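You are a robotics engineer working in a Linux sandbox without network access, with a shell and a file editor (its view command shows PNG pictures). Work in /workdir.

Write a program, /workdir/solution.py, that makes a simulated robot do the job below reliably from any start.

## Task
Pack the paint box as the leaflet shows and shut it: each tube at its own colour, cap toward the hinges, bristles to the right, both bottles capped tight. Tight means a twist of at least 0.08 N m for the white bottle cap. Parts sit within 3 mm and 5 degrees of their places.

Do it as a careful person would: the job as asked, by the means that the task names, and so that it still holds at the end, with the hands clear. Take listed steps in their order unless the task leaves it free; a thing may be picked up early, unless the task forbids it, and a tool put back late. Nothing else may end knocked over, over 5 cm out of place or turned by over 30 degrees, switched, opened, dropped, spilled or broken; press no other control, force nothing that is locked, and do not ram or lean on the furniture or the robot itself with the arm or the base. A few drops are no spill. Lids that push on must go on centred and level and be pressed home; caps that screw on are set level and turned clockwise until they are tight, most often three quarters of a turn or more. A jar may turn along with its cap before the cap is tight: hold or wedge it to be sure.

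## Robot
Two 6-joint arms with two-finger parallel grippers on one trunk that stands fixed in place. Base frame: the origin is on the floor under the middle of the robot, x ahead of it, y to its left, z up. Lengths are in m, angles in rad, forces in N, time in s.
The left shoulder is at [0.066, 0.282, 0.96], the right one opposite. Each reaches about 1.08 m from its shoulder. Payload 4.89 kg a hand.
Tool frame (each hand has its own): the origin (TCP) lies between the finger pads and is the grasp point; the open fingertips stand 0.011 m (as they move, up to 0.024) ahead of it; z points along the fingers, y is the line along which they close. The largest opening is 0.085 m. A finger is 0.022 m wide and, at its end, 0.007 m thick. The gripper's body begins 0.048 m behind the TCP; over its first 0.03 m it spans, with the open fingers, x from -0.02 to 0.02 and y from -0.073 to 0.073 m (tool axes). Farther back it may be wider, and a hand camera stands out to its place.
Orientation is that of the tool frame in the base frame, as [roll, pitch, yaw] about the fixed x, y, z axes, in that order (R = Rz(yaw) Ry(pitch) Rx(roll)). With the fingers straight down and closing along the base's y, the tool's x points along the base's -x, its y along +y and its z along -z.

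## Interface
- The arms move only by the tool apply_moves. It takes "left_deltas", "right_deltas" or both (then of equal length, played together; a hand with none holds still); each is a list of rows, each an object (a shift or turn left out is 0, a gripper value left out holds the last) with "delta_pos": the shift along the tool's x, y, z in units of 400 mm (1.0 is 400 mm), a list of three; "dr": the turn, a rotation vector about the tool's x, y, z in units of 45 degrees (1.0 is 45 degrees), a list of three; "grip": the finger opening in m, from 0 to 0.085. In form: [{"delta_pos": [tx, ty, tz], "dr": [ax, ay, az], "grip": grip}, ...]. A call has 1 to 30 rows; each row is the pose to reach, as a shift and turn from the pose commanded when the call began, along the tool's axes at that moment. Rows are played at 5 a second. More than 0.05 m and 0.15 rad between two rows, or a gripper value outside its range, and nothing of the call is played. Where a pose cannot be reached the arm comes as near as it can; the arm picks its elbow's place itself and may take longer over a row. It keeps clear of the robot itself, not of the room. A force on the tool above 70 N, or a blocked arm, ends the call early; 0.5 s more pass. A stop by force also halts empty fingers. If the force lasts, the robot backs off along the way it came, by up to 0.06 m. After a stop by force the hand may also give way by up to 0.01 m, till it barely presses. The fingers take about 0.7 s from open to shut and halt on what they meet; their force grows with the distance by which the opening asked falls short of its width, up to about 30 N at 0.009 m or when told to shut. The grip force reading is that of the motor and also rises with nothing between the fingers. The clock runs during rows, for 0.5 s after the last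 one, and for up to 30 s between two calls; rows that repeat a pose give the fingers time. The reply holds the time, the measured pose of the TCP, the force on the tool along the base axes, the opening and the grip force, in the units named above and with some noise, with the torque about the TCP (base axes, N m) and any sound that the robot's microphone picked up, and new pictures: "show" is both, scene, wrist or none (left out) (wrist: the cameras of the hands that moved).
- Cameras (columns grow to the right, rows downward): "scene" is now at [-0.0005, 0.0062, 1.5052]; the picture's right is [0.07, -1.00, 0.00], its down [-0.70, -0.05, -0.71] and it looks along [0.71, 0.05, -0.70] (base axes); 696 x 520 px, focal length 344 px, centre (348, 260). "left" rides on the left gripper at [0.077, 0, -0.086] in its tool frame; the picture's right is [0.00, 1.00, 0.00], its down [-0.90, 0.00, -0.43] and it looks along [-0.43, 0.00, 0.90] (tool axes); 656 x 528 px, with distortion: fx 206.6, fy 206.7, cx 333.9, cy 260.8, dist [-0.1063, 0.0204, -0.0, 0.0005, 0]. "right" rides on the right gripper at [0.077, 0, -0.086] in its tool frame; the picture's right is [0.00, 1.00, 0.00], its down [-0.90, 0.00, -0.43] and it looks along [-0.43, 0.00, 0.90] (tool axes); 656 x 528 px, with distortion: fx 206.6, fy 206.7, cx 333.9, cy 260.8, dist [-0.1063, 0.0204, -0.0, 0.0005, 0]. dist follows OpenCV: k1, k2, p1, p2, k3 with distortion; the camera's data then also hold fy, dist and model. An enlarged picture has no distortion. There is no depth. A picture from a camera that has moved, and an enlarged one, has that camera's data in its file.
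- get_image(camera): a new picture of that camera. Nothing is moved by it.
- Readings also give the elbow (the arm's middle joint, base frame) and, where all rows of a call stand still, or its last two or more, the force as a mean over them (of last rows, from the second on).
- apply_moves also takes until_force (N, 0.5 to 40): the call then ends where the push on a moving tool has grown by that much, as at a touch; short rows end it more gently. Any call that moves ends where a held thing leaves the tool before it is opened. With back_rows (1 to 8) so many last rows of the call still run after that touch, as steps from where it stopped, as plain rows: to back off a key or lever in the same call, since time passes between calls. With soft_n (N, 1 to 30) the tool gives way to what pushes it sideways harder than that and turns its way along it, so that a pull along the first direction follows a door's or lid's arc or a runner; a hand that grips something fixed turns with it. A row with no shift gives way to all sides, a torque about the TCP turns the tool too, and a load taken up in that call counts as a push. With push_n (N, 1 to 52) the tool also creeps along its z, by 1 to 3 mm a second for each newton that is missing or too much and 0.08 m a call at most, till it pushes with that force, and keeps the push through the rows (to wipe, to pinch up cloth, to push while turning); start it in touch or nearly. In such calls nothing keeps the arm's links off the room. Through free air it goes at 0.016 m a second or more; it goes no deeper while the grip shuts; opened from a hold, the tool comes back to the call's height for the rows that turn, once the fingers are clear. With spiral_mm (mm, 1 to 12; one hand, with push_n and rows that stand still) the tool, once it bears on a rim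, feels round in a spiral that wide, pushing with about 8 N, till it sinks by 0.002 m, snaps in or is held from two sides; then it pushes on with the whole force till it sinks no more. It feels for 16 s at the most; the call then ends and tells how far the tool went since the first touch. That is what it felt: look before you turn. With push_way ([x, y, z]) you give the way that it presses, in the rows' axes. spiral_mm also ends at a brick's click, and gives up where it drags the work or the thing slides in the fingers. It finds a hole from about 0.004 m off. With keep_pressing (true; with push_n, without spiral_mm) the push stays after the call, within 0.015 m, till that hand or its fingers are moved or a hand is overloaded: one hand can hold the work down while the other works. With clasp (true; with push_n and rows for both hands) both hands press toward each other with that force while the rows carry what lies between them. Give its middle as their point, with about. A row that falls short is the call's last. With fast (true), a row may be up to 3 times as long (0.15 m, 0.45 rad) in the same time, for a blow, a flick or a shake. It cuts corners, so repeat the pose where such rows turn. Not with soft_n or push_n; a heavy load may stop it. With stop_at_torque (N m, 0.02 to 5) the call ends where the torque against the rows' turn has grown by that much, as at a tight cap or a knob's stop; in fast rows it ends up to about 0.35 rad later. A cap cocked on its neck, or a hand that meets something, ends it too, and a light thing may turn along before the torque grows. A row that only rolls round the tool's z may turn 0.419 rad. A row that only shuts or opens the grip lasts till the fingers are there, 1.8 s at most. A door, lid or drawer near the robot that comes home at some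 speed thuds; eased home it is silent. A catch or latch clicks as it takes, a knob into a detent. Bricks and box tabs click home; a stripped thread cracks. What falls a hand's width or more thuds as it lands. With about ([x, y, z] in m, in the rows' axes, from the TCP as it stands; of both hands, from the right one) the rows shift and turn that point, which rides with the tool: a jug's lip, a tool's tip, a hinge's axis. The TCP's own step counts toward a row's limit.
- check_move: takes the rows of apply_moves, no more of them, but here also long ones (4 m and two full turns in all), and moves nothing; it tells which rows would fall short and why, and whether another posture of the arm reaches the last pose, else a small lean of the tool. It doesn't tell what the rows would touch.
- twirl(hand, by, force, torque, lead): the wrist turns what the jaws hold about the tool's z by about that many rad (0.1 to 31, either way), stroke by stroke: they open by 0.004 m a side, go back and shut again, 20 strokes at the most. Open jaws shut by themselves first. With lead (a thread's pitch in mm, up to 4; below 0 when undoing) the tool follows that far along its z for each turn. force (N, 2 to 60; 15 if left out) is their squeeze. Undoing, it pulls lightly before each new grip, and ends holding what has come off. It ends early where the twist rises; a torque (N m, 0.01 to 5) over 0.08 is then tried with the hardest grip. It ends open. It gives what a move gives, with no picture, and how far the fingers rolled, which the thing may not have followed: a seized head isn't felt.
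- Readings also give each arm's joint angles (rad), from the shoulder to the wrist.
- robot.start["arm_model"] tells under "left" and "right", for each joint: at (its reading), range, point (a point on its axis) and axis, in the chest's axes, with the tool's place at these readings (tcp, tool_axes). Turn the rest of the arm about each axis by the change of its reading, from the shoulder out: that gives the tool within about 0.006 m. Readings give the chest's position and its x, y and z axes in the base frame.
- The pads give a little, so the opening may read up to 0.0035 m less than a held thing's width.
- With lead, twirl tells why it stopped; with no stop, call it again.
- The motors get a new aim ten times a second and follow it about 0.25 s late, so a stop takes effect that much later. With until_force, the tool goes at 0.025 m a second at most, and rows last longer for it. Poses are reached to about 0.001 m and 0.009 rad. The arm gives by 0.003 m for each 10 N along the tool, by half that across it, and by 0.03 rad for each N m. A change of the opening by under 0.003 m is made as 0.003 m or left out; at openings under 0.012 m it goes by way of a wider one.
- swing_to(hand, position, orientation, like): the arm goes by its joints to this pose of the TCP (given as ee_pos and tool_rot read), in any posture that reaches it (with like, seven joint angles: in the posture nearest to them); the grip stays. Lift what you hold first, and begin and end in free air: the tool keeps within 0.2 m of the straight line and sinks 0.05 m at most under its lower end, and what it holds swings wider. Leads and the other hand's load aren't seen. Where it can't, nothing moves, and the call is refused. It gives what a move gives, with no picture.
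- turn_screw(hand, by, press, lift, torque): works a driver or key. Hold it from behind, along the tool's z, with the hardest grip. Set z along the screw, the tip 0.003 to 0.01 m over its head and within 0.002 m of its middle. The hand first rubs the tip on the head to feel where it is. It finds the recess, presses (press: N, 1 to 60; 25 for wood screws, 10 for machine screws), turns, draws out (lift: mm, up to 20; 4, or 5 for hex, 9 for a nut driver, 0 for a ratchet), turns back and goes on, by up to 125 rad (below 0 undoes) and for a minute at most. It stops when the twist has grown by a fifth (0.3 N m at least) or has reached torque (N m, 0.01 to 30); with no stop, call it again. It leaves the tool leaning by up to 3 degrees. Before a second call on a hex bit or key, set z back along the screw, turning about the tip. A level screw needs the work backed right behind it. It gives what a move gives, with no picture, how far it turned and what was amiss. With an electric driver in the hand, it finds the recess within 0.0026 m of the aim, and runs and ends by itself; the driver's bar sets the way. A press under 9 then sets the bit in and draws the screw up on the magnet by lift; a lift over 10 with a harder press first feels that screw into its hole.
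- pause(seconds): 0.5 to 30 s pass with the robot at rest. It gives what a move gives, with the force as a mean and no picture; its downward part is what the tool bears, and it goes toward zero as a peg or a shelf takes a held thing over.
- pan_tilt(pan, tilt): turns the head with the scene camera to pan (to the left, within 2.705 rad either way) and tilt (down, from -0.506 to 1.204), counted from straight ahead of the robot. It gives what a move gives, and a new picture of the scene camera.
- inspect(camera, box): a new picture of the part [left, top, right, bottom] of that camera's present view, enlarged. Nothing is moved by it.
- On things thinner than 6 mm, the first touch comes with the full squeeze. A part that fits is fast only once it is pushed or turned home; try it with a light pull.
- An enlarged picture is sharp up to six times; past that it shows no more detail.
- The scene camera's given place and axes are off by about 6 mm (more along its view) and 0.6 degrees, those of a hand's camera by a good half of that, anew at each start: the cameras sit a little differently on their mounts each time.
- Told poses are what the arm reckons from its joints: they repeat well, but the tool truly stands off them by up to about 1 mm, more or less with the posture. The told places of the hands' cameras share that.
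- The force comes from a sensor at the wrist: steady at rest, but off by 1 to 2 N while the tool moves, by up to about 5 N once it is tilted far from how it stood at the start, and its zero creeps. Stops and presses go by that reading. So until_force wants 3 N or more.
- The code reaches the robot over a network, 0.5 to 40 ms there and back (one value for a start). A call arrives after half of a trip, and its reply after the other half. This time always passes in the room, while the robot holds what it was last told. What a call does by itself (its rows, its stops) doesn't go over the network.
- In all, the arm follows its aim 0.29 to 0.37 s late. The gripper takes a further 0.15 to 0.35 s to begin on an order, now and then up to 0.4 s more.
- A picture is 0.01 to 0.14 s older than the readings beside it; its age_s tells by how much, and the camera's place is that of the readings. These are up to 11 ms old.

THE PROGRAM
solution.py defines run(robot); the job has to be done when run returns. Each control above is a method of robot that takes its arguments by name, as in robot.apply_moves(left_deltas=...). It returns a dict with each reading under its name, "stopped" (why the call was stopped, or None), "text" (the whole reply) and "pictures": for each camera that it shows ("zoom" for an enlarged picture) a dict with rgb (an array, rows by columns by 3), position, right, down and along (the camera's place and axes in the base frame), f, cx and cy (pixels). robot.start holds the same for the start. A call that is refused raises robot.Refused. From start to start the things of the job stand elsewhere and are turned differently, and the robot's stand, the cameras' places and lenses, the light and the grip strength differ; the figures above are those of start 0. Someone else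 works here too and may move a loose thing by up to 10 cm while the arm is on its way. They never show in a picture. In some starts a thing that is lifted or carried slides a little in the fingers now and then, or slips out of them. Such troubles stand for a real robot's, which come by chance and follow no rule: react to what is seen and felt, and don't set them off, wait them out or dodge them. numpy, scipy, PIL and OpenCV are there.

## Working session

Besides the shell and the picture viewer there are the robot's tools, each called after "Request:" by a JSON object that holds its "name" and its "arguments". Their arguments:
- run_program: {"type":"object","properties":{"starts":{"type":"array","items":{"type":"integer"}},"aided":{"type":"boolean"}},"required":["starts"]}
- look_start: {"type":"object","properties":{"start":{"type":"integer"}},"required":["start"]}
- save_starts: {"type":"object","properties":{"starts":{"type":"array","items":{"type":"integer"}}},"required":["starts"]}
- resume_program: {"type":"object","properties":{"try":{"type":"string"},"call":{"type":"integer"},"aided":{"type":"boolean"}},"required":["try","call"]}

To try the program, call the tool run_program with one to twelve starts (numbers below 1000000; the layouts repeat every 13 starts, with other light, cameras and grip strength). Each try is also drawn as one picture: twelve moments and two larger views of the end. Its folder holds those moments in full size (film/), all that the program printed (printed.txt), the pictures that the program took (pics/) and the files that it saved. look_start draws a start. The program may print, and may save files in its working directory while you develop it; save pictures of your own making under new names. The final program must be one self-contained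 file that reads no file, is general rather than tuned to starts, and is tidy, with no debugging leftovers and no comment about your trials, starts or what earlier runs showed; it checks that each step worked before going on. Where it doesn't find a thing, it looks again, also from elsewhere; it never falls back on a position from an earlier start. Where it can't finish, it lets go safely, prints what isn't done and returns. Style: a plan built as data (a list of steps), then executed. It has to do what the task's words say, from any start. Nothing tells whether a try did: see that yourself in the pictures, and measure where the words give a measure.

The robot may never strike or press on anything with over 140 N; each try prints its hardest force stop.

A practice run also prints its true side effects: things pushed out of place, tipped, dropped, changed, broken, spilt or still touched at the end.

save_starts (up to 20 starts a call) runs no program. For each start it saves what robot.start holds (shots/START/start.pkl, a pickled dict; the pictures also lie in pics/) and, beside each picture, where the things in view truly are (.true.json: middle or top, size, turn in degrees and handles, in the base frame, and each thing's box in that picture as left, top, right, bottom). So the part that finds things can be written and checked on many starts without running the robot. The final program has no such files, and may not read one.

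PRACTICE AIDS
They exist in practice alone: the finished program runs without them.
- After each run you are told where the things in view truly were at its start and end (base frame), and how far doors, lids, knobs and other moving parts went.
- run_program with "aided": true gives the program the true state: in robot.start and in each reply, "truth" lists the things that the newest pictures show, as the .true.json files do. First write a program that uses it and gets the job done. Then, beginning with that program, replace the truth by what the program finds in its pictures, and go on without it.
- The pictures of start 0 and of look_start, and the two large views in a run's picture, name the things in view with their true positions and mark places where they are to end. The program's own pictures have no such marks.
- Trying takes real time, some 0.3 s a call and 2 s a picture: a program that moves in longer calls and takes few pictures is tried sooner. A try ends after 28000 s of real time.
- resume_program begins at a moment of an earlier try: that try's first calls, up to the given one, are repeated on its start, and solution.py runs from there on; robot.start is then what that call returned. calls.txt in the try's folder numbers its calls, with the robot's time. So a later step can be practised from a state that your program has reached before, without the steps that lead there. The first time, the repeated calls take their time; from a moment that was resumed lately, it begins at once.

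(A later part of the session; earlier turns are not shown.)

```bash
cd /workdir; cat src/10_geom.py src/20_hand.py src/25_shapes.py
```

```text
"""Pack the paint box as its leaflet shows, and shut it.

Things are found by fitting their shapes to the pictures of the hand cameras. Grasps are chosen by
reach and clearance, and every step is checked by eye and by feel before the next one begins.
Shapes are written in mm; everything else is in m and rad, and poses are 4 x 4 matrices.
"""
import copy
import functools
import heapq
import itertools

import cv2
import numpy as np
from scipy.optimize import linear_sum_assignment
from scipy.spatial import ConvexHull
from scipy.spatial.transform import Rotation

MM = 0.001
DEG = np.pi / 180
UP = np.array([0.0, 0.0, 1.0])


# ---------------------------------------------------------------------------------- geometry

def pose(position=(0, 0, 0), axes=np.eye(3)):
    T = np.eye(4)
    T[:3, :3], T[:3, 3] = axes, position
    return T


def shift(x=0.0, y=0.0, z=0.0):
    return pose((x, y, z))


def turn(axis, angle):
    return pose(axes=Rotation.from_euler(axis, angle).as_matrix())


def nudge(six):
    """The pose of a shift followed by a rotation vector."""
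    return pose(six[:3], Rotation.from_rotvec(six[3:6]).as_matrix())


def six_of(T):
    return np.r_[T[:3, 3], Rotation.from_matrix(T[:3, :3]).as_rotvec()]


def inv(T):
    return pose(-T[:3, :3].T @ T[:3, 3], T[:3, :3].T)


def apply(T, points):
    return np.asarray(points) @ T[:3, :3].T + T[:3, 3]


def unit(v):
    return v / np.maximum(np.linalg.norm(v, axis=-1, keepdims=True), 1e-12)


def gap(A, B):
    """Distance and angle between two poses."""
    six = six_of(inv(A) @ B)
    return np.linalg.norm(six[:3]), np.linalg.norm(six[3:])


def heading(T):
    return np.arctan2(T[1, 0], T[0, 0])


def levelled(T, height):
    return pose((*T[:2, 3], height)) @ turn('z', heading(T))


class Solid:
    """A convex body of one colour, given by its corners in mm."""

    def __init__(self, corners, colour=None):
        hull = ConvexHull(np.asarray(corners, float) * MM)
        self.corners, self.colour = hull.points[hull.vertices], colour
        self.planes = hull.equations[np.unique(hull.equations.round(6), axis=0, return_index=True)[1]]
        self.edges = []
        for face, others in enumerate(hull.neighbors):
            for corner, other in enumerate(others):
                normals = hull.equations[[face, other], :3]
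                if other > face and normals[0] @ normals[1] < 0.99999:
                    self.edges.append(np.r_[hull.points[np.delete(hull.simplices[face], corner)], normals])


def block(xs, ys, zs, colour=None):
    return Solid(list(itertools.product(xs, ys, zs)), colour)


def ring(axis, at, half_a, half_b=None, sides=24):
    """The corners of an ellipse round an axis (0, 1 or 2), at a place along that axis."""
    angles = np.arange(sides) * 2 * np.pi / sides
    flat = np.c_[half_a * np.cos(angles), (half_a if half_b is None else half_b) * np.sin(angles)]
    return np.insert(flat, axis, at, axis=1)


def lathe(axis, colour, *sections):
    return Solid(np.vstack([ring(axis, *section) for section in sections]), colour)


def spread(start, end, spacing):
    count = max(1, int(round(np.linalg.norm(end - start) / spacing)))
    return start + (end - start) * ((np.arange(count) + 0.5) / count)[:, None]


class Shape:
    """A rigid thing made of convex solids, with sample points along its edges."""

    def __init__(self, solids, spacing=2 * MM):
        self.solids = solids
        self.corners = np.vstack([solid.corners for solid in solids])
        self.low = np.array([solid.corners.min(0) for solid in solids])
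        self.high = np.array([solid.corners.max(0) for solid in solids])
        rows = [np.r_[point, unit(edge[1] - edge[0]), edge[2], edge[3], index]
                for index, solid in enumerate(solids) for edge in solid.edges
                for point in spread(edge[0], edge[1], spacing)]
        self.points, self.tangents, self.side_a, self.side_b, owner = np.split(np.array(rows), [3, 6, 9, 12], axis=1)
        self.owner = owner[:, 0].astype(int)
        self.crease = np.sum(self.side_a * self.side_b, axis=1) < np.cos(28 * DEG)

    def cast(self, eye, rays):
        """For rays from one point: how far along each the shape is met, on which solid, and its normal there."""
        reach, which, normal = np.full(len(rays), np.inf), np.full(len(rays), -1), np.zeros((len(rays), 3))
        middles = (self.low + self.high) / 2 - eye
        spare = np.sum(middles ** 2 - (self.high - self.low) ** 2 / 4, axis=1)
        passing = np.maximum(middles @ unit(rays).T, 0) ** 2 > spare[:, None]
        for index in np.flatnonzero(passing.any(1)):
            solid, near = self.solids[index], np.flatnonzero(passing[index])
            slope = rays[near] @ solid.planes[:, :3].T
            slope[np.abs(slope) < 1e-12] = 1e-12
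            at = -(solid.planes[:, :3] @ eye + solid.planes[:, 3]) / slope
            entries = np.where(slope < 0, at, -np.inf)
            enter, leave = entries.max(1), np.where(slope > 0, at, np.inf).min(1)
            met = (enter < leave) & (enter > 0) & (enter < reach[near])
            reach[near[met]], which[near[met]] = enter[met], index
            normal[near[met]] = solid.planes[entries[met].argmax(1), :3]
        return reach, which, normal

    def clearance(self, points, limit):
        """About how far the nearest of the points is outside the shape (negative inside), up to a limit."""
        points = points[np.all((points > self.low.min(0) - limit) & (points < self.high.max(0) + limit), axis=1)]
        if len(points) == 0:
            return limit
        near = np.all((self.high > points.min(0) - limit) & (self.low < points.max(0) + limit), axis=1)
        planes = [self.solids[index].planes for index in np.flatnonzero(near)]
        return min([limit] + [(points @ p[:, :3].T + p[:, 3]).max(1).min() for p in planes])


def room(shape, T, things, limit=0.02, least=0.0):
    """About how much room is left between a shape and other things, told only between a least value and a limit."""
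    for other, U in things:
        between = inv(U) @ T
        corners = apply(between, shape.corners)
        if np.all(corners.max(0) > other.low.min(0) - limit) and np.all(corners.min(0) < other.high.max(0) + limit):
            limit = other.clearance(apply(between, shape.points), limit) if limit > least else limit
            limit = shape.clearance(apply(inv(between), other.points), limit) if limit > least else limit
    return limit


# ---------------------------------------------------------------------------------- the hand

OPEN = 0.085
MOUNT = pose((0.077, 0, -0.086)) @ turn('y', -25.5 * DEG) @ turn('z', 90 * DEG)
PAD = ((11, -37.2), (11, -3.1), (8.8, 0))
BACKING = [(7.5, out, z) for out, z in ((6, -3), (13.5, -7), (13.5, -45), (6, -45))]


def tip_ahead(width):
    """How far the fingertips stand ahead of the TCP at an opening."""
    return np.sqrt(0.05715 ** 2 - (width / 2 - 0.006) ** 2) - 0.0325


def finger_solids(width, profile, colour=None):
    """A solid on each finger, from (half breadth, distance out from the pad's face, height over its tip)."""
    half, tip = width / 2 / MM, tip_ahead(width) / MM
    return [Solid([(s * x, side * (half + out), tip + z) for s in (-1, 1) for x, out, z in profile], colour)
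            for side in (-1, 1)]


@functools.lru_cache(maxsize=None)
def pad_shape(opening):
    """The finger ends as their camera sees them, at an opening in mm."""
    layers = [([(x, out, z) for x, z in PAD for out in outs], colour)
              for outs, colour in (((0.15, 1.7), 'skin'), ((1.7, 6.85), 'pad'))] + [(BACKING, 'backing')]
    return Shape([solid for layer in layers for solid in finger_solids(opening * MM, *layer)], spacing=1 * MM)


@functools.lru_cache(maxsize=None)
def hand_shape(opening):
    """The gripper with its camera, at an opening in mm."""
    width = opening * MM
    solids = finger_solids(width, [(x, out, z) for x, z in PAD for out in (0, 6.7)]) + finger_solids(width, BACKING)
    half, tip, knuckle = opening / 2, tip_ahead(width) / MM, min(68.5, 62.5 + opening / 8)
    outer = [(half + out, tip + z) for out, z in ((0, -37), (14, -37.5), (26.5, -42.5), (30.5, -45.5))]
    links = ((13.5, outer + [(knuckle, -60 - opening / 4), (knuckle, -80), (38, -90)]),
             (19.5, [(half, tip - 36), (half + 13.5, tip - 36), (22, -85), (6, -85)]))
    solids += [Solid([(s * breadth, side * y, z) for s in (-1, 1) for y, z in corners])
               for breadth, corners in links for side in (-1, 1)]
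    solids += [block((-20, 20), (-43, 43), (-100, -48)), lathe(2, None, (-95, 39), (-165, 39)),
               block((30, 103), (-18, 18), (-118, -84)), block((-58, -30), (-18, 18), (-124, -84))]
    return Shape(solids, spacing=3 * MM)


@functools.lru_cache(maxsize=None)
def finger_screen(opening):
    """What of the gripper hides things from its own camera, at an opening in mm."""
    width = opening * MM
    solids = finger_solids(width, [(12, out, z) for out in (-0.8, 15.5) for z in (1, -45)])
    solids += finger_solids(width, [(21, -1, -33), (21, 38, -33), (21, 3 - opening / 2, -80), (21, 75 - opening / 2, -80)])
    return Shape(solids + [block((-24, 24), (-75, 75), (-70, -44))], spacing=1)


def tool_pose(position, yaw=0.0, lean=(0.0, 0.0)):
    """Fingers down, turned by yaw, then leant by a level rotation vector."""
    return pose(position, Rotation.from_rotvec([*lean, 0]).as_matrix() @ turn('z', yaw)[:3, :3] @ np.diag([-1.0, 1, -1]))


def yaw_and_lean(T):
    axis = np.cross(-UP, T[:3, 2])
    lean = unit(axis) * np.arctan2(np.linalg.norm(axis), -T[2, 2])
    upright = Rotation.from_rotvec(-lean).as_matrix() @ T[:3, :3]
    return np.arctan2(-upright[0, 1], upright[1, 1]), lean[:2]


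class Grip:
    """A way to hold a thing: the tool's pose in the thing's frame, and the thing's width there."""

    def __init__(self, T, width, cost):
        self.pose, self.width, self.cost = T, width, cost

    def centred(self, T):
        """A thing's pose in the tool's frame, after the closing fingers have brought it to their middle."""
        return shift(y=-(T @ self.pose)[1, 3]) @ T


def pinch(centre, width, depth, frame=np.eye(4), leans=range(-60, 61, 10), rolls=(0,), cost=0.0):
    """Grips on a point of a thing (in mm), with the pads reaching a depth beyond that point.

    The fingers come down the frame's z and close along its y; they lean about y and roll about x, in degrees.
    """
    grips = []
    for lean, roll in itertools.product(leans, rolls):
        sin, cos, aside = abs(np.sin(lean * DEG)), np.cos(lean * DEG), np.clip(-lean / 5, -5, 5)
        bite = max(2.5, (depth + sin * abs(aside) - max(sin * x + cos * z for x, z in PAD)) / cos)
        T = pose(np.array(centre) * MM) @ frame @ tool_pose((0, 0, 0)) @ turn('x', roll * DEG) @ turn('y', lean * DEG)
        grips.append(Grip(T @ shift(-aside * MM, 0, bite * MM - tip_ahead(width * MM)), width * MM, cost + abs(roll) / 40))
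    return grips


# ---------------------------------------------------------------------------------- the things

def bevelled(half, bevel, colour):
    """A block about the origin with its edges taken off."""
    return Solid([np.array(signs) * (np.array(half) - bevel * (np.arange(3) != axis))
                  for signs in itertools.product((-1, 1), repeat=3) for axis in range(3)], colour)


def wall(axis, colour, outer, inner, ends, sides=24):
    """A hollow cylinder, as staves."""
    rings = [ring(axis, at, radius, sides=sides) for at in ends for radius in (outer, inner)]
    return [Solid([points[i + k - 1] for points in rings for k in (0, 1)], colour) for i in range(sides)]


SLOTS = -126.9 + 36.25 * np.arange(8)
BAR_NOTCH, DIVIDER_GROOVE, RACKS, NOTCHES = 13.2, 10.55, (-125, -68), (-28, -54, -80)
SOCKETS, SOCKET_ROW = (40.4, 83.7, 129.5), -54


def box_shape():
    """The box without its lid: x runs to its right, y toward its hinges, z up from its underside."""
    solids = [block((-160, 160), (-102, 102), (0, 6), 'walnut'), block((-153, 153), (-14, -2), (6, 24), 'any')]
    for side in (-1, 1):
        ends = (side * 146, side * 153)
        solids += [block((-160, 160), (side * 94, side * 102), (0, 38), 'walnut'),
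                   block((side * 152.4, side * 160), (-102, 102), (0, 38), 'walnut'),
                   block(ends, (BAR_NOTCH - 14.5, BAR_NOTCH + 14.5), (18, 22.3), 'beech')]
        solids += [block(ends, (BAR_NOTCH + s * 6.5, BAR_NOTCH + s * 14.5), (18, 33), 'beech') for s in (-1, 1)]
        solids += [block((DIVIDER_GROOVE + side * 2.45, DIVIDER_GROOVE + side * 6.95), ys, (6, 30), 'beech')
                   for ys in ((-22, -14), (-94, -86))]
    solids += [block((x - 1.4, x + 1.4), (-2, 94), (6, 13.7), 'beech') for x in -145 + 36.25 * np.arange(9)]
    teeth = np.r_[-14, [y + s * 5.3 for y in NOTCHES for s in (1, -1)], -94].reshape(-1, 2)
    for x in RACKS:
        solids += [block((x - 4, x + 4), ys, (6, top), 'beech')
                   for ys, top in [((-94, -14), 26)] + [(ys, 31) for ys in teeth]]
    webs = np.r_[17.5, [x + s * 16.6 for x in SOCKETS for s in (-1, 1)], 153].reshape(-1, 2)
    solids += [block(xs, (-94, -14), (6, 18), 'beech') for xs in webs]
    solids += [block((17.5, 153), (SOCKET_ROW + s * 16.6, SOCKET_ROW + s * 40), (6, 18), 'beech') for s in (-1, 1)]
    rim = ring(2, 0, 16.7)[:, :2]
    for a, b in zip(rim, np.roll(rim, 1, axis=0)):
        corners = a, b, a * 16.8 / np.abs(a).max(), b * 16.8 / np.abs(b).max()
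        solids.append(Solid([(x + SOCKETS[0], y + SOCKET_ROW, z) for x, y in corners for z in (6, 18)], 'beech'))
    return Shape(solids)


def hinged(angle):
    """The lid's pose on the box."""
    return shift(0, 0.1043, 0.038) @ turn('x', -angle)


def lid_shape():
    """The lid with its tab, from the middle of its hinges."""
    solids = [block((-160, 160), (-206.3, -2.3), (28, 34), 'walnut'), block((-20, 20), (-220.3, -206.3), (12.7, 15.8), 'any')]
    solids += [block((-160, 160), ys, (0.3, 34), 'walnut') for ys in ((-206.3, -198.3), (-10.3, -2.3))]
    return Shape(solids + [block(xs, (-206.3, -2.3), (0.3, 34), 'walnut') for xs in ((-160, -152), (152, 160))])


def tube_shape():
    """A paint tube, with its cap toward y."""
    def at(y):
        part = (y + 41) / 68.1
        return y, 14.6 - 4.6 * part, 0.6 + 9.4 * part

    return Shape([block((-14.6, 14.6), (-43.9, -41), (-0.6, 0.6), 'any'), lathe(1, 'paint', at(-41), at(-23.1)),
                  lathe(1, 'label', at(-23.1), at(-9.8)), lathe(1, 'paint', at(-9.8), at(27.1)),
                  lathe(1, 'any', (27.1, 10), (32.1, 4.1)), lathe(1, 'black', (32.1, 6.3), (42.8, 5.7))], 1.5 * MM)


def bottle_shape():
    body = [(i * half, j * half, z) for half, z in ((15, -25), (16, -24), (16, 8.2), (13.1, 12.8))
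            for i in (-1, 1) for j in (-1, 1)]
    return Shape([Solid(body, 'amber'), lathe(2, 'amber', (12.8, 8.1), (22.7, 8.1), (25, 6.1)),
                  lathe(2, 'white', (24, 6.1), (25.05, 6.1)), block((-12.1, 12.1), (-16.05, 16.05), (-10.5, 2.5), 'label'),
                  block((-16.05, 16.05), (-12.1, 12.1), (-10.5, 2.5), 'label')], 1.5 * MM)


def brush_shape():
    """A brush, with its bristles toward x."""
    return Shape([lathe(0, 'black', (-72.5, 2.1), (-54.6, 4.3), (14, 4.3)), lathe(0, 'any', (14, 4.3), (56.8, 5.6, 2.1)),
                  lathe(0, 'bristle', (56.8, 5.6, 2.1), (72.5, 6, 0.8))], 1.5 * MM)


def dipper_shape():
    return Shape(wall(2, 'steel', 16, 14.6, (-13, 15)) + [lathe(2, 'steel', (-15, 14), (-14.4, 15.4), (-13, 16))], 1.5 * MM)


def cap_shape():
    return Shape(wall(2, 'white', 12.5, 9, (-7.1, 5)) + [lathe(2, 'white', (5, 12.5), (5.9, 12.5), (6.75, 12.15), (7.1, 11.3))], 1.5 * MM)


def bench_shape():
    """The table and what belongs on it or stands round it, from the middle of the mat's top."""
    solids = [block((-429, 429), (-159, 159), (-12, 0)), block((-610, 610), (-265, 520), (-60, -12)),
              block((-900, -628), (-900, 900), (-100, 900)), block((-520, -150), (210, 380), (-12, 265)),
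              block((-105, 150), (185, 480), (-12, 25))]
    solids += [block((395 + side * 2.5, 395 + side * 11), (64.5, 104.5), (0, 10)) for side in (-1, 1)]
    solids += [block((x - 4, x + 4), (-137, -34), (0, 17)) for x in (255, 316)]
    return Shape(solids, spacing=5 * MM)


class Kind:
    """A sort of thing: its shape, how it can lie on a table, and the turns that leave it the same.

    Each lie is an orientation with the number of like headings in a full turn (0 if it is round).
    """

    def __init__(self, name, shape, lies, twins=(), grips=()):
        self.name, self.shape, self.grips = name, shape, grips
        self.twins = [np.eye(4), *twins]
        self.lies = [(shift(z=-apply(T, shape.corners)[:, 2].min()) @ T, fold) for T, fold in lies]
        self.radius = np.linalg.norm(shape.corners, axis=1).max()
        self.round = lies[0][1] == 0
        self.axis = 2 if self.round else np.ptp(shape.corners, axis=0).argmax()


def from_the_side(width, length, depth, at=0):
    """Grips on a lying jar: across it, or by its two ends."""
    leans = range(-60, 61, 10)
    return [grip for way in (LEVEL, turn('z', np.pi)) for grip in
            pinch((0, 0, at), width, depth, ON_SIDE @ way, leans, cost=0.3)
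            + pinch((0, 0, 0), length, depth, ON_SIDE @ ACROSS @ way, leans, cost=1)]


TABLE_TOP, MAT_TOP = 0.740, 0.752
TABLE_CORNERS = (0.48, -0.72), (1.16, 0.72)
LEVEL, ON_SIDE, OVERTURNED = np.eye(4), turn('y', 90 * DEG), turn('x', 180 * DEG)
ROLLED, ACROSS = turn('x', 90 * DEG), turn('z', 90 * DEG)
HALF_TURNS = [turn(axis, np.pi) for axis in 'xyz']
SPINS = [turn('z', k * 30 * DEG) for k in range(1, 12)]

BENCH, LID, STAND = bench_shape(), lid_shape(), shift(0.395, 0.0845, 0.015)
BACKDROP, FIXTURES, REST = Shape(BENCH.solids[3:5], spacing=1), Shape(BENCH.solids[5:]), Shape(BENCH.solids[7:])
MAT = Kind('mat', Shape([block((-429, 429), (-159, 159), (-12, 0), 'mat')], 4 * MM), [(LEVEL, 2)])
BOX = Kind('box', box_shape(), [(LEVEL, 1)])
RESTING_TUBE = turn('x', 7.9 * DEG)
TUBE = Kind('tube', tube_shape(), [(RESTING_TUBE, 1)], HALF_TURNS[1:2], [
    grip for way in (90, -90) for depth, step, cost in ((4.5, 5, 0), (2, 10, 2)) for grip in pinch(
        (0, 25, 0), 21.5, depth, inv(RESTING_TUBE) @ turn('z', way * DEG), range(-50, 51, step), (0, -10, 10, -20, 20), cost)])
BAR = Kind('keeper bar', Shape([bevelled((151, 6, 7), 1.1, 'beech')]), [(LEVEL, 2), (ROLLED, 2)], HALF_TURNS, [
    *[grip for x, cost in ((-32, 0), (32, 1), (-80, 2), (80, 2)) for frame, width in ((LEVEL, 12), (ROLLED, 14)) for depth in (4.5, 3, 1.5)
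      for grip in pinch((x, 0, 0), width, depth, frame, range(-30, 31, 10), cost=cost + 1.5 - depth / 3)],
    *[grip for frame, width in ((LEVEL, 13), (ROLLED, 14.5)) for up in (0, 1, 2)
      for grip in pinch((-32, 0, 0), width, 2.5, frame @ shift(z=up * MM), (0,), (-20, -17, -14, -7, 7, 14, 17, 20), 11 + up / 2)]])
DIVIDER = Kind('divider', Shape([bevelled((2, 39.5, 15), 0.8, 'beech')]), [(LEVEL, 2), (ON_SIDE, 2)], HALF_TURNS, [
    *pinch((0, 0, 6), 4, 6, ACROSS), *pinch((0, 24, 6), 4, 6, ACROSS, cost=1), *pinch((0, -24, 6), 4, 6, ACROSS, cost=1),
    *[grip for y in (-22, 22) for grip in pinch((0, y, 0), 30, 1.5, ON_SIDE @ ACROSS, (-10, 0, 10), cost=1)]])
DIPPER = Kind('dipper', dipper_shape(), [(LEVEL, 0), (OVERTURNED, 0), (ON_SIDE, 1)], SPINS, [
    *pinch((0, 0, 7), 32, 7), *pinch((0, 0, -7), 32, 7, OVERTURNED), *from_the_side(32, 30, 7)])
BOTTLE = Kind('bottle', bottle_shape(), [(LEVEL, 4), (ON_SIDE, 1)], SPINS[2::3], [
    *pinch((0, 0, 0), 32, 8), *from_the_side(32, 50, 7, at=-6),
    *[grip for way in (0, 45) for grip in pinch((0, 0, 19), 16.2, 4.5, turn('z', way * DEG), range(-40, 41, 10), cost=1.5)]])
CAP = Kind('cap', cap_shape(), [(LEVEL, 0), (OVERTURNED, 0), (ON_SIDE, 1)], SPINS, [
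    *pinch((0, 0, 0), 25, 5), *pinch((0, 0, 0), 25, 5, OVERTURNED), *from_the_side(25, 14.2, 5)])
BRUSH = Kind('brush', brush_shape(), [(LEVEL, 1)], HALF_TURNS[:1], [
    grip for way in (0, 180) for depth, cost in ((6, 0), (3, 0.7)) for grip in
    pinch((-16, 0, 0), 8.6, depth, turn('z', way * DEG), range(-50, 51, 10), (0, -12, 12, -24, 24), cost)])
```

```bash
cd /workdir; cat src/30_vision.py src/35_search.py
```

```text
# ---------------------------------------------------------------------------------- pictures

def tints(rgb):
    """Colours as brightness, red over green and green over blue, all as logarithms."""
    return np.log(rgb.astype(np.float32) + 10) @ np.float32([[0.35, 1, 0], [0.45, -1, 1], [0.2, 0, -1]])


def grey_of(views):
    """How a camera shows grey, told by its views of the table, on which little is less red or yellow than the mat."""
    seen = np.vstack([view.tints.reshape(-1, 3) for view in views])
    return np.float32([np.median(seen[:, 0]) + 0.14, *np.percentile(seen[:, 1:], 12, axis=0)])


class View:
    """An enlarged picture with its camera, that camera's grey, and what hides things in it."""

    def __init__(self, picture, camera, screens=(), grey=None):
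        self.rgb, self.camera, self.screens, self.grey = picture['rgb'], camera, list(screens), grey
        self.f, self.centre = picture['f'], np.array([picture['cx'], picture['cy']]) - 0.5
        self.size = np.array(self.rgb.shape[1::-1])
        self.tints = tints(cv2.GaussianBlur(self.rgb, (0, 0), 0.8))
        self.tones = cv2.GaussianBlur(np.sqrt(self.rgb.astype(np.float32) + 4), (0, 0), 0.9)

    def project(self, points, camera=None):
        local = apply(inv(self.camera if camera is None else camera), points)
        return local[..., :2] / np.maximum(local[..., 2:], 1e-3) * self.f + self.centre

    def rays(self, pixels):
        flat = (np.asarray(pixels, float) - self.centre) / self.f
        return np.concatenate([flat, np.ones_like(flat[..., :1])], axis=-1) @ self.camera[:3, :3].T

    def lift(self, pixels, height):
        """Where the rays through these pixels come down to a height."""
        rays = self.rays(pixels)
        return self.camera[:3, 3] + rays * (height - self.camera[2, 3]) / np.minimum(rays[..., 2:], -1e-3)

    def inside(self, pixels, border=3):
        return np.all((pixels > border) & (pixels < self.size - 1 - border), axis=-1)

    def among(self, things):
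        """The same view, with these shapes as further screens."""
        view = copy.copy(self)
        view.screens = self.screens + list(things)
        return view

    def open_to(self, points):
        """Which points are in the picture and behind none of its screens."""
        free = self.inside(self.project(points))
        for shape, T in self.screens:
            if free.any():
                eye = apply(inv(T), self.camera[:3, 3])
                free[free] = shape.cast(eye, apply(inv(T), points[free]) - eye)[0] > 0.997
        return free

    def uncovered(self, things):
        """A mask of the picture that is 0 on and just round these shapes, and 1 elsewhere."""
        mask = np.ones(self.rgb.shape[:2], np.float32)
        for shape, T in things:
            for solid in shape.solids:
                corners = np.clip(self.project(apply(T, solid.corners)), -9000, 9000)
                cv2.fillConvexPoly(mask, cv2.convexHull(np.int32(corners.round())), 0)
        return cv2.erode(mask, np.ones((5, 5)))


def sample(image, pixels):
    pixels = pixels.astype(np.float32)
    return cv2.remap(image, pixels[..., 0], pixels[..., 1], cv2.INTER_LINEAR, borderMode=cv2.BORDER_REPLICATE)


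def outline(view, shape, T, most=1200):
    """The edge points of a shape that should show in a view: their indices, pixels, normals in the picture and worth.

    A crease is worth less than a silhouette, and nothing if it is too close to one to be told from it.
    """
    eye = apply(inv(T), view.camera[:3, 3])
    rays = shape.points - eye
    face_a, face_b = np.sum(rays * shape.side_a, axis=1) < 0, np.sum(rays * shape.side_b, axis=1) < 0
    index = np.flatnonzero((face_a != face_b) | (face_a & shape.crease))
    index = index[view.inside(view.project(apply(T, shape.points[index])))]
    index = index[::1 + len(index) // (3 * most)]
    if len(index) == 0:
        return index, np.zeros((0, 2)), np.zeros((0, 2)), np.zeros(0)
    rays, across = rays[index], unit(np.cross(rays[index], shape.tangents[index]))
    length = np.linalg.norm(rays, axis=1)
    beside = [rays + across * step for size in (0.25 * MM, 3.5 * length[:, None] / view.f) for step in (size, -size)]
    reach, which, normal = (np.stack(np.split(found, 4)) for found in shape.cast(eye, np.vstack(beside)))
    depth = (np.minimum(reach[:2], 9) - 1) * length
    colours = np.array([solid.colour for solid in shape.solids] + ['nothing'])[which]
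    crease = (colours[0] != colours[1]) | (np.sum(normal[0] * normal[1], axis=1) < 0.88)
    silhouette = np.abs(depth[0] - depth[1]) > 3 * MM
    keep = (depth.min(0) > -2.5 * MM) & (depth.max(0) > -0.6 * MM) & (silhouette | crease & (which.min(0) >= 0))
    if keep.any():
        keep[keep] = view.open_to(apply(T, shape.points[index[keep]]))
    index = index[keep]
    pixels = view.project(apply(T, shape.points[index]))
    along = unit(view.project(apply(T, shape.points[index] + shape.tangents[index] * MM)) - pixels)
    return index, pixels, along[:, ::-1] * (1, -1), np.where(silhouette, 1.0, 0.6)[keep]


def evened(shape, index, worth):
    """The worth of edge points, raised for those that run in a direction in which few do."""
    ways = np.abs(shape.tangents[index]).argmax(1)
    return worth / np.sqrt(np.bincount(ways, worth)[ways])


def match(view, shape, T, reach):
    """Pair a shape's edge points with the nearest clear edges of a view, up to `reach` m away."""
    index, pixels, normals, worth = outline(view, shape, T)
    if len(index) == 0:
        return index, pixels, normals, worth, worth
    depth = apply(inv(view.camera) @ T, shape.points[index])[:, 2]
    span = max(2.5, reach * view.f / np.median(depth))
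    steps = np.arange(-np.ceil(span) - 2, np.ceil(span) + 3)
    line = pixels[:, None] + steps[:, None] * normals[:, None]
    aside = normals[:, None, ::-1] * (1.5, -1.5)
    tones = (sample(view.tones, line) + sample(view.tones, line + aside) + sample(view.tones, line - aside)) / 3
    slope = np.linalg.norm(tones[:, 2:] - tones[:, :-2], axis=2) / 2
    peak = (slope[:, 1:-1] >= slope[:, :-2]) & (slope[:, 1:-1] > slope[:, 2:])
    merit = peak * np.sqrt(slope[:, 1:-1]) * np.exp(-0.7 * (steps[2:-2] / span) ** 2)
    best, rows = merit.argmax(1) + 1, np.arange(len(index))
    before, top, after = (slope[rows, best + k] for k in (-1, 0, 1))
    offset = steps[best + 1] + np.clip(0.5 * (before - after) / np.minimum(before - 2 * top + after, -1e-6), -1, 1)
    strength = top ** 2 / (top ** 2 + 0.25 ** 2) * (merit.max(1) > 0)
    return index, pixels + offset[:, None] * normals, normals, worth, strength


def likeliest(views, shape, T, frame, spans):
    """The pose near T at which a shape's outline meets the most edges, within spans along and about a frame's axes."""
    lever = np.linalg.norm(apply(inv(frame) @ T, shape.corners), axis=1).max()
    steps = np.repeat([0.6 * MM, 0.8 * MM / lever], 3)
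    counts = np.minimum(np.array(spans) // steps, 16).astype(int)
    grid = np.array(list(itertools.product(*[np.linspace(-1, 1, 2 * count + 1) * (count > 0) for count in counts])))
    turns, shifts = Rotation.from_rotvec(grid[:, 3:] * spans[3:]).as_matrix(), grid[:, None, :3] * spans[:3]
    score = np.zeros(len(grid))
    for view in views:
        index, _, normals, worth = outline(view, shape, T)
        if len(index):
            worth, few = evened(shape, index, worth), slice(None, None, 1 + len(index) // 160)
            moved = apply(frame, apply(inv(frame) @ T, shape.points[index[few]]) @ turns.transpose(0, 2, 1) + shifts)
            pixels, across = view.project(moved), normals[few] * max(1.0, 0.4 * MM * view.f / gap(view.camera, T)[0])
            for rows in np.array_split(np.arange(len(grid)), 1 + len(grid) // 9000):
                rise = sample(view.tones, pixels[rows] + across) - sample(view.tones, pixels[rows] - across)
                rise = np.einsum('ijk,ijk->ij', rise, rise)
                score[rows] += rise / (rise + 1) @ worth[few]
    best = np.argmax(score * (1 - 0.06 * np.sum(grid ** 2, axis=1)) - 1e-9 * np.abs(grid).sum(1))
    return frame @ nudge(grid[best] * spans) @ inv(frame) @ T


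def sight_planes(view, shape, T, reach):
    """A shape's edge points, the planes through the camera and the edges seen near them, and their weights."""
    index, pixels, normals, worth, strength = match(view, shape, T, reach)
    planes = unit(np.c_[normals, -np.sum(normals * (pixels - view.centre), axis=1) / view.f])
    return shape.points[index], planes, worth * strength


def robust_step(slopes, misses, weights, reach, x, doubt):
    """One Gauss-Newton step that pays little heed to edges far off, with x held to zero within its doubt."""
    weights = weights / (1 + (misses / (0.5 * reach)) ** 2) ** 2 / (0.6 * MM) ** 2
    stiffness = slopes.T @ (slopes * weights[:, None]) + np.diag(np.square(doubt, dtype=float) ** -1)
    return x - np.linalg.solve(stiffness, slopes.T @ (misses * weights) + x / np.square(doubt))


def fit(views, shape, T, doubt, reach, axes=np.eye(3)):
    """The pose near T at which a shape's outline lies on the views' edges.

    doubt tells how far T may be off along and about the given axes; edges are first sought within reach.
    """
    anchor = pose(T[:3, 3], axes)
    local, x = inv(anchor) @ T, np.zeros(6)
    for reach in np.geomspace(reach, 0.6 * MM, 2 + int(np.log(reach / (0.6 * MM)) / 0.45)):
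        points, planes, levels, weights = [], [], [], []
        for view in views:
            seen, normals, weight = sight_planes(view, shape, anchor @ nudge(x) @ local, reach)
            camera = inv(anchor) @ view.camera
            points.append(apply(local, seen))
            planes.append(normals @ camera[:3, :3].T)
            levels.append(planes[-1] @ camera[:3, 3])
            weights.append(weight)
        points, planes, levels, weights = map(np.concatenate, (points, planes, levels, weights))
        for _ in range(4):
            moved = apply(nudge(x), points)
            slopes = np.c_[planes, np.cross(moved - x[:3], planes)]
            x = robust_step(slopes, np.sum(moved * planes, axis=1) - levels, weights, reach, x, doubt)
    return anchor @ nudge(x) @ local


BOX_SPANS = [20 * MM, 20 * MM, 0, 0, 0, 2.5 * DEG]


def calibrate(views, pads, box):
    """Where a camera sits on its hand, from its views of the box and one of the finger pads."""
    fingers = pad_shape(pads.opening)
    sights = [(view, BOX.shape, 0.1, 0.01) for view in views] + [(pads, fingers, 1.0, 0.0015)]
    doubt = np.r_[0.02, 0.02, 0.001, 0.001, 0.001, 0.1, 0.004, 0.004, 0.007, 0.007, 0.007, 0.007]

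    def placed(view, x):
        return view.tool if view is pads else box @ nudge(x[:6])

    def misses(x):
        return np.concatenate([np.sum(apply(inv(view.tool @ MOUNT @ nudge(x[6:])) @ placed(view, x), points) * planes, axis=1)
                               for view, points, planes, _ in pairs])

    offsets = np.mgrid[-4:5:4, -4:5:4, -12:13:4].reshape(3, -1).T * MM @ MOUNT[:3, :3].T
    trials = [fit([pads], fingers, pads.tool @ shift(*offset), [0.005] * 3 + [1e-5] * 3, 2.5 * MM) for offset in offsets]
    seeming = max(trials, key=lambda T: support([pads], fingers, T))
    x = np.r_[np.zeros(6), six_of(inv(MOUNT) @ inv(seeming) @ pads.tool @ MOUNT)]
    for view in views:
        view.camera = view.tool @ MOUNT @ nudge(x[6:])
    box = likeliest(views, BOX.shape, box, box, BOX_SPANS)
    for reach in np.array([5, 4, 3, 2.5, 2, 1.5, 1, 0.7, 0.6]) * MM:
        pairs = []
        for view, shape, worth, farthest in sights:
            view.camera = view.tool @ MOUNT @ nudge(x[6:])
            points, planes, weights = sight_planes(view, shape, placed(view, x), min(reach, farthest))
            pairs.append((view, points, planes, weights * worth))
        for _ in range(3):
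            now = misses(x)
            slopes = np.stack([(misses(x + 1e-6 * way) - now) / 1e-6 for way in np.eye(12)], axis=1)
            x = robust_step(slopes, now, np.concatenate([pair[3] for pair in pairs]), reach, x, doubt)
    return MOUNT @ nudge(x[6:])


def surface_tints(view, shape, T, most=400):
    """The colours that a view shows on a shape's faces, with the names of the colours due there."""
    pixels = view.project(apply(T, shape.corners))
    low, high = np.maximum(pixels.min(0), 0), np.minimum(pixels.max(0), view.size)
    if np.any(high <= low):
        return np.zeros((0, 3)), np.zeros(0, str)
    step = max(1.0, np.sqrt(np.prod(high - low) / (4 * most)))
    pixels = np.mgrid[low[0]:high[0]:step, low[1]:high[1]:step].reshape(2, -1).T
    eye, rays = view.camera[:3, 3], view.rays(pixels)
    reach, which, normal = shape.cast(apply(inv(T), eye), rays @ T[:3, :3])
    keep = (which >= 0) & (np.sum(normal * unit(rays @ T[:3, :3]), axis=1) < -0.35)
    keep[keep] = view.open_to(eye + rays[keep] * reach[keep, None])
    columns, rows = pixels[keep].round().astype(int).T
    names = np.array([solid.colour for solid in shape.solids])[which[keep]]
    outward = np.sum(normal[keep] * apply(inv(T), eye + rays[keep] * reach[keep, None]), axis=1) > 0
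    return view.tints[rows, columns] - view.grey, np.where((names == 'steel') & outward, 'mirror', names)


def edges_borne(views, shape, T, known=()):
    """The worth of each edge point that a shape should show at a pose, and from 0 to 1 how well the views show it.

    Points that fall on the outlines of known things tell nothing, and are left out.
    """
    borne = []
    for view, others in itertools.zip_longest(views, known):
        index, pixels, normals, worth, strength = match(view, shape, T, 0.6 * MM)
        points = apply(T, shape.points[index])
        miss, scale = np.linalg.norm(view.project(points) - pixels, axis=1), view.f / gap(view.camera, T)[0]
        strength = strength / (1 + (miss / max(0.9, 0.45 * MM * scale)) ** 4)
        telling = np.ones(len(index), bool)
        if others is not None:
            apart = (view.project(points)[:, None] - others[0]) / scale
            telling = ~np.any((np.abs(normals @ others[1].T) > 0.9) & (np.linalg.norm(apart, axis=2) < 3.5 * MM)
                              & (np.abs(np.sum(apart * others[1], axis=2)) < 1.5 * MM), axis=1)
        borne.append((index[telling], worth[telling], strength[telling]))
    return map(np.concatenate, zip(*borne))


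def outlines(view, things):
    """The pixels and normals of the edges that these things should show in a view."""
    return [np.vstack(column) for column in zip(*[outline(view, shape, T)[1:3] for shape, T in things])]


def support(views, shape, T, known=()):
    """From 0 to 1, how well the views show a shape's edges at a pose."""
    index, worth, strength = edges_borne(views, shape, T, known)
    worth = evened(shape, index, worth) if len(index) else worth
    return worth @ strength / (worth.sum() + 1.5)


def explained(views, shape, T):
    """How many of the views' edges a shape explains at a pose, bold ones twice, less a fine for those that are not there."""
    _, worth, strength = edges_borne(views, shape, T)
    return worth @ (strength + strength / (6 - 5 * strength) - 0.6)


# ---------------------------------------------------------------------------------- finding things

PAINTS = {'white': (0.42, 0.03, 0.02), 'yellow': (0.05, 0.17, 1.14), 'ochre': (0, 0.28, 0.5),
          'orange': (-0.24, 0.76, 0.48), 'crimson': (-0.34, 0.78, -0.1), 'violet': (-0.36, 0.34, -0.55),
          'blue': (-0.5, -0.42, -0.48), 'umber': (-0.55, 0.25, 0.16)}
TINTS = {**PAINTS, 'mat': (-0.1, 0, 0), 'label': (0.1, 0.06, 0.07), 'black': (-1.0, 0.04, 0.01),
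         'amber': (-0.75, 0.49, 0.53), 'beech': (-0.15, 0.23, 0.28), 'walnut': (-0.65, 0.27, 0.17),
         'bristle': (0.05, 0.14, 0.2), 'steel': (-0.2, 0.06, 0.08)}
EITHER = {'paint': list(PAINTS), 'mirror': ['steel', 'beech']}
SHADOWS = np.float32([(0, 0, 0), (-0.45, 0.03, 0.03), (-0.85, 0.08, 0.08)])


def likeness(seen, colour):
    """From 0 to 1, how well tints (counted from grey) agree with a named colour."""
    if colour in EITHER:
        return np.max([likeness(seen, name) for name in EITHER[colour]], axis=0)
    due = np.float32(TINTS[colour])
    slack = np.r_[0.55 if colour in ('steel', 'label', 'beech') else 0.4, 0.07 + 0.3 * np.abs(due[1:])].astype(np.float32)
    return 1 / (1 + 0.5 * np.sum(((seen - due) / slack) ** 2, axis=-1) ** 2 / 2)


def grade(views, shape, T, paint='paint', known=()):
    """From 0 to 1, how well the views bear out a shape at a pose: by its edges, and by its colours."""
    agreement = {}
    for view in views:
        seen, names = surface_tints(view, shape, T)
        shadows = SHADOWS if gap(view.camera, T)[0] < 0.24 else SHADOWS[:1]
        for name in set(names) - {'any'}:
            alike = likeness(seen[names == name] - shadows[:, None], paint if name == 'paint' else name)
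            agreement.setdefault(name, []).extend(alike.max(0))
    if not agreement:
        return 0.0
    colour = np.average([np.mean(a) for a in agreement.values()], weights=[len(a) ** 0.5 for a in agreement.values()])
    return support(views, shape, T, known) * min(1.0, colour / 0.7)


@functools.lru_cache(maxsize=None)
def stencil(kind, lie):
    """What a thing shows from above: edge points with their directions, and face points with their colours."""
    T = kind.lies[lie][0]
    blank = {'rgb': np.zeros((500, 500, 3), np.uint8), 'f': 240 * 3 / kind.radius, 'cx': 250, 'cy': 250}
    view = View(blank, pose((0, 0, 3)) @ turn('x', np.pi))
    index, _, normals, _ = outline(view, kind.shape, T)
    edges, angles = apply(T, kind.shape.points[index]), np.arctan2(-normals[:, 1], normals[:, 0])
    rays = view.rays(np.mgrid[0:500:4, 0:500:4].reshape(2, -1).T)
    reach, which, _ = kind.shape.cast(apply(inv(T), view.camera[:3, 3]), rays @ T[:3, :3])
    names = np.array([solid.colour for solid in kind.shape.solids] + ['any'])[which]
    faces = []
    for name in sorted(set(names) - {'any'}):
        points = view.camera[:3, 3] + rays[names == name] * reach[names == name, None]
        faces += [(points[i], name) for i in np.linspace(0, len(points) - 1, 16).astype(int)[2:-2]]
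    groups = [np.flatnonzero((np.cos(2 * angles) > 0) == way) for way in (True, False)]
    share = (110 if kind is BOX else 44) / sum(len(group) ** 0.5 for group in groups)
    chosen = np.concatenate([group[scattered(edges[group], share * len(group) ** 0.5)] for group in groups])
    return edges[chosen], angles[chosen], faces


def scattered(points, count):
    """The indices of so many points that lie far apart."""
    chosen, nearest = [], np.full(len(points), np.inf)
    while len(chosen) < min(count, len(points)):
        chosen.append(int(nearest.argmax()))
        nearest = np.minimum(nearest, np.linalg.norm(points - points[chosen[-1]], axis=1))
    return chosen


class Chart:
    """Views laid flat over a part of the table, as maps of their edges and colours at any height."""

    def __init__(self, views, low, high, cell, level=MAT_TOP + 3 * MM):
        self.views, self.low, self.cell, self.level = views, np.array(low), cell, level
        self.size = np.ceil((np.array(high) - low) / cell).astype(int)
        self.flats, self.maps = [self.flatten(view) for view in views], {}

    def flatten(self, view):
        cells = np.mgrid[:2 * self.size[0], :2 * self.size[1]].transpose(1, 2, 0)
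        points = np.dstack([self.low + cells * self.cell / 2, np.full(cells.shape[:2], self.level)])
        pixels = view.project(points)
        blur = 0.2 * self.cell * view.f / (view.camera[2, 3] - self.level)
        tones = sample(cv2.GaussianBlur(2 * view.tones - view.tones.mean(2, keepdims=True), (0, 0), blur), pixels)
        dx, dy = (cv2.Sobel(tones, -1, *order, scale=1 / 8) for order in ((0, 1), (1, 0)))
        xx, xy, yy = (np.sum(a * b, axis=2) for a, b in ((dx, dx), (dx, dy), (dy, dy)))
        slopes = [np.sqrt(np.maximum(xx * c * c + 2 * xy * c * s + yy * s * s, 0))
                  for c, s in np.float32([(np.cos(a), np.sin(a)) for a in np.arange(8) * np.pi / 8])]
        layers = {'tints': sample(view.tints, pixels) - view.grey, 'pixels': pixels,
                  'seen': view.inside(pixels, 1) * sample(view.uncovered(view.screens), pixels)}
        crest, square = xx + yy, np.ones((3, 3))
        crest = crest > 0.7 * cv2.dilate(crest, square)
        for way in range(8):
            clear = crest * np.maximum(slopes[way] - 1.3 * slopes[way - 4], 0) ** 2
            layers[way] = cv2.blur(cv2.dilate(clear / (clear + 0.12), square), (3, 3))
        return layers

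    def blank_out(self, things):
        """Leave out of later searches what these shapes cover."""
        for view, layers in zip(self.views, self.flats):
            layers['seen'] *= sample(view.uncovered(things), layers['pixels'])
        self.maps = {}

    def map(self, what, height):
        """How strongly each cell shows an edge in one of eight directions, or a named colour, as 0 to 255."""
        step = round((height - self.level) / (2 * self.cell))
        if (what, step) not in self.maps:
            total, seen = 0, 0
            for view, layers in zip(self.views, self.flats):
                if what not in layers:
                    layers[what] = likeness(layers['tints'], what)
                above = view.camera[2, 3] - self.level
                scale = above / (above - step * 2 * self.cell)
                foot = (view.camera[:2, 3] - self.low) * 2 / self.cell * (1 - scale)
                warp = np.array([[2 * scale, 0, foot[1]], [0, 2 * scale, foot[0]]])
                strength, inside = (cv2.warpAffine(layers[name], warp, self.size[::-1], flags=cv2.WARP_INVERSE_MAP | 1)
                                    for name in (what, 'seen'))
                total, seen = total + strength * inside, seen + inside
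            self.maps[what, step] = np.uint16(255 * total / np.maximum(seen, 1))
        return self.maps[what, step]

    def gather(self, marks, T):
        """For each cell, the mean of the maps under a thing's marks if it stood there."""
        total = np.zeros(self.size, np.uint16)
        points = apply(T, [point for point, _ in marks])
        for (i, j), height, (_, what) in zip(np.round(points[:, :2] / self.cell).astype(int), points[:, 2], marks):
            rows, columns = self.size - (abs(i), abs(j))
            if rows > 0 and columns > 0:
                total[max(-i, 0):, max(-j, 0):][:rows, :columns] += self.map(what, height)[max(i, 0):, max(j, 0):][:rows, :columns]
        return total * np.float32(1 / 255 / len(marks))

    def search(self, kind, height, most, allowed=None):
        """The likeliest poses of a kind of thing that stands on a level at that height, with their scores.

        allowed tells for an array of places whether the thing's middle may be there.
        """
        found, places = [], self.low + self.cell * np.mgrid[:self.size[0], :self.size[1]].transpose(1, 2, 0)
        for lie, (resting, fold) in enumerate(kind.lies):
            edges, angles, faces = stencil(kind, lie)
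            count = int(np.ceil(2 * np.pi / fold * kind.radius / (1.5 * self.cell))) if fold else 1
            best, yaws = np.zeros(self.size, np.float32), np.zeros(self.size, np.float32)
            for yaw in np.arange(count) * 2 * np.pi / max(fold, 1) / count:
                T = shift(z=height) @ turn('z', yaw)
                ways = np.round((angles + yaw) / (np.pi / 8)).astype(int) % 8
                score = self.gather(list(zip(edges, ways.tolist())), T) * self.gather(faces, T)
                np.putmask(yaws, score > best, yaw)
                np.maximum(best, score, out=best)
            if allowed:
                best *= allowed(places)
            peaks = np.argwhere((best == cv2.dilate(best, np.ones((15, 15)))) & (best > 0.03))
            found += [(best[i, j], pose((*places[i, j], height)) @ turn('z', yaws[i, j]) @ resting)
                      for i, j in peaks[np.argsort(-best[tuple(peaks.T)])[:most]]]
        return sorted(found, key=lambda pair: -pair[0])


def name_paints(seen, paints):
    """Which of the paints each of these tints is, no paint twice."""
    distances = np.linalg.norm((np.array(seen)[:, None] - [PAINTS[paint] for paint in paints]) * (0.4, 1, 1), axis=2)
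    return [paints[index] for index in linear_sum_assignment(distances ** 2)[1]]
```

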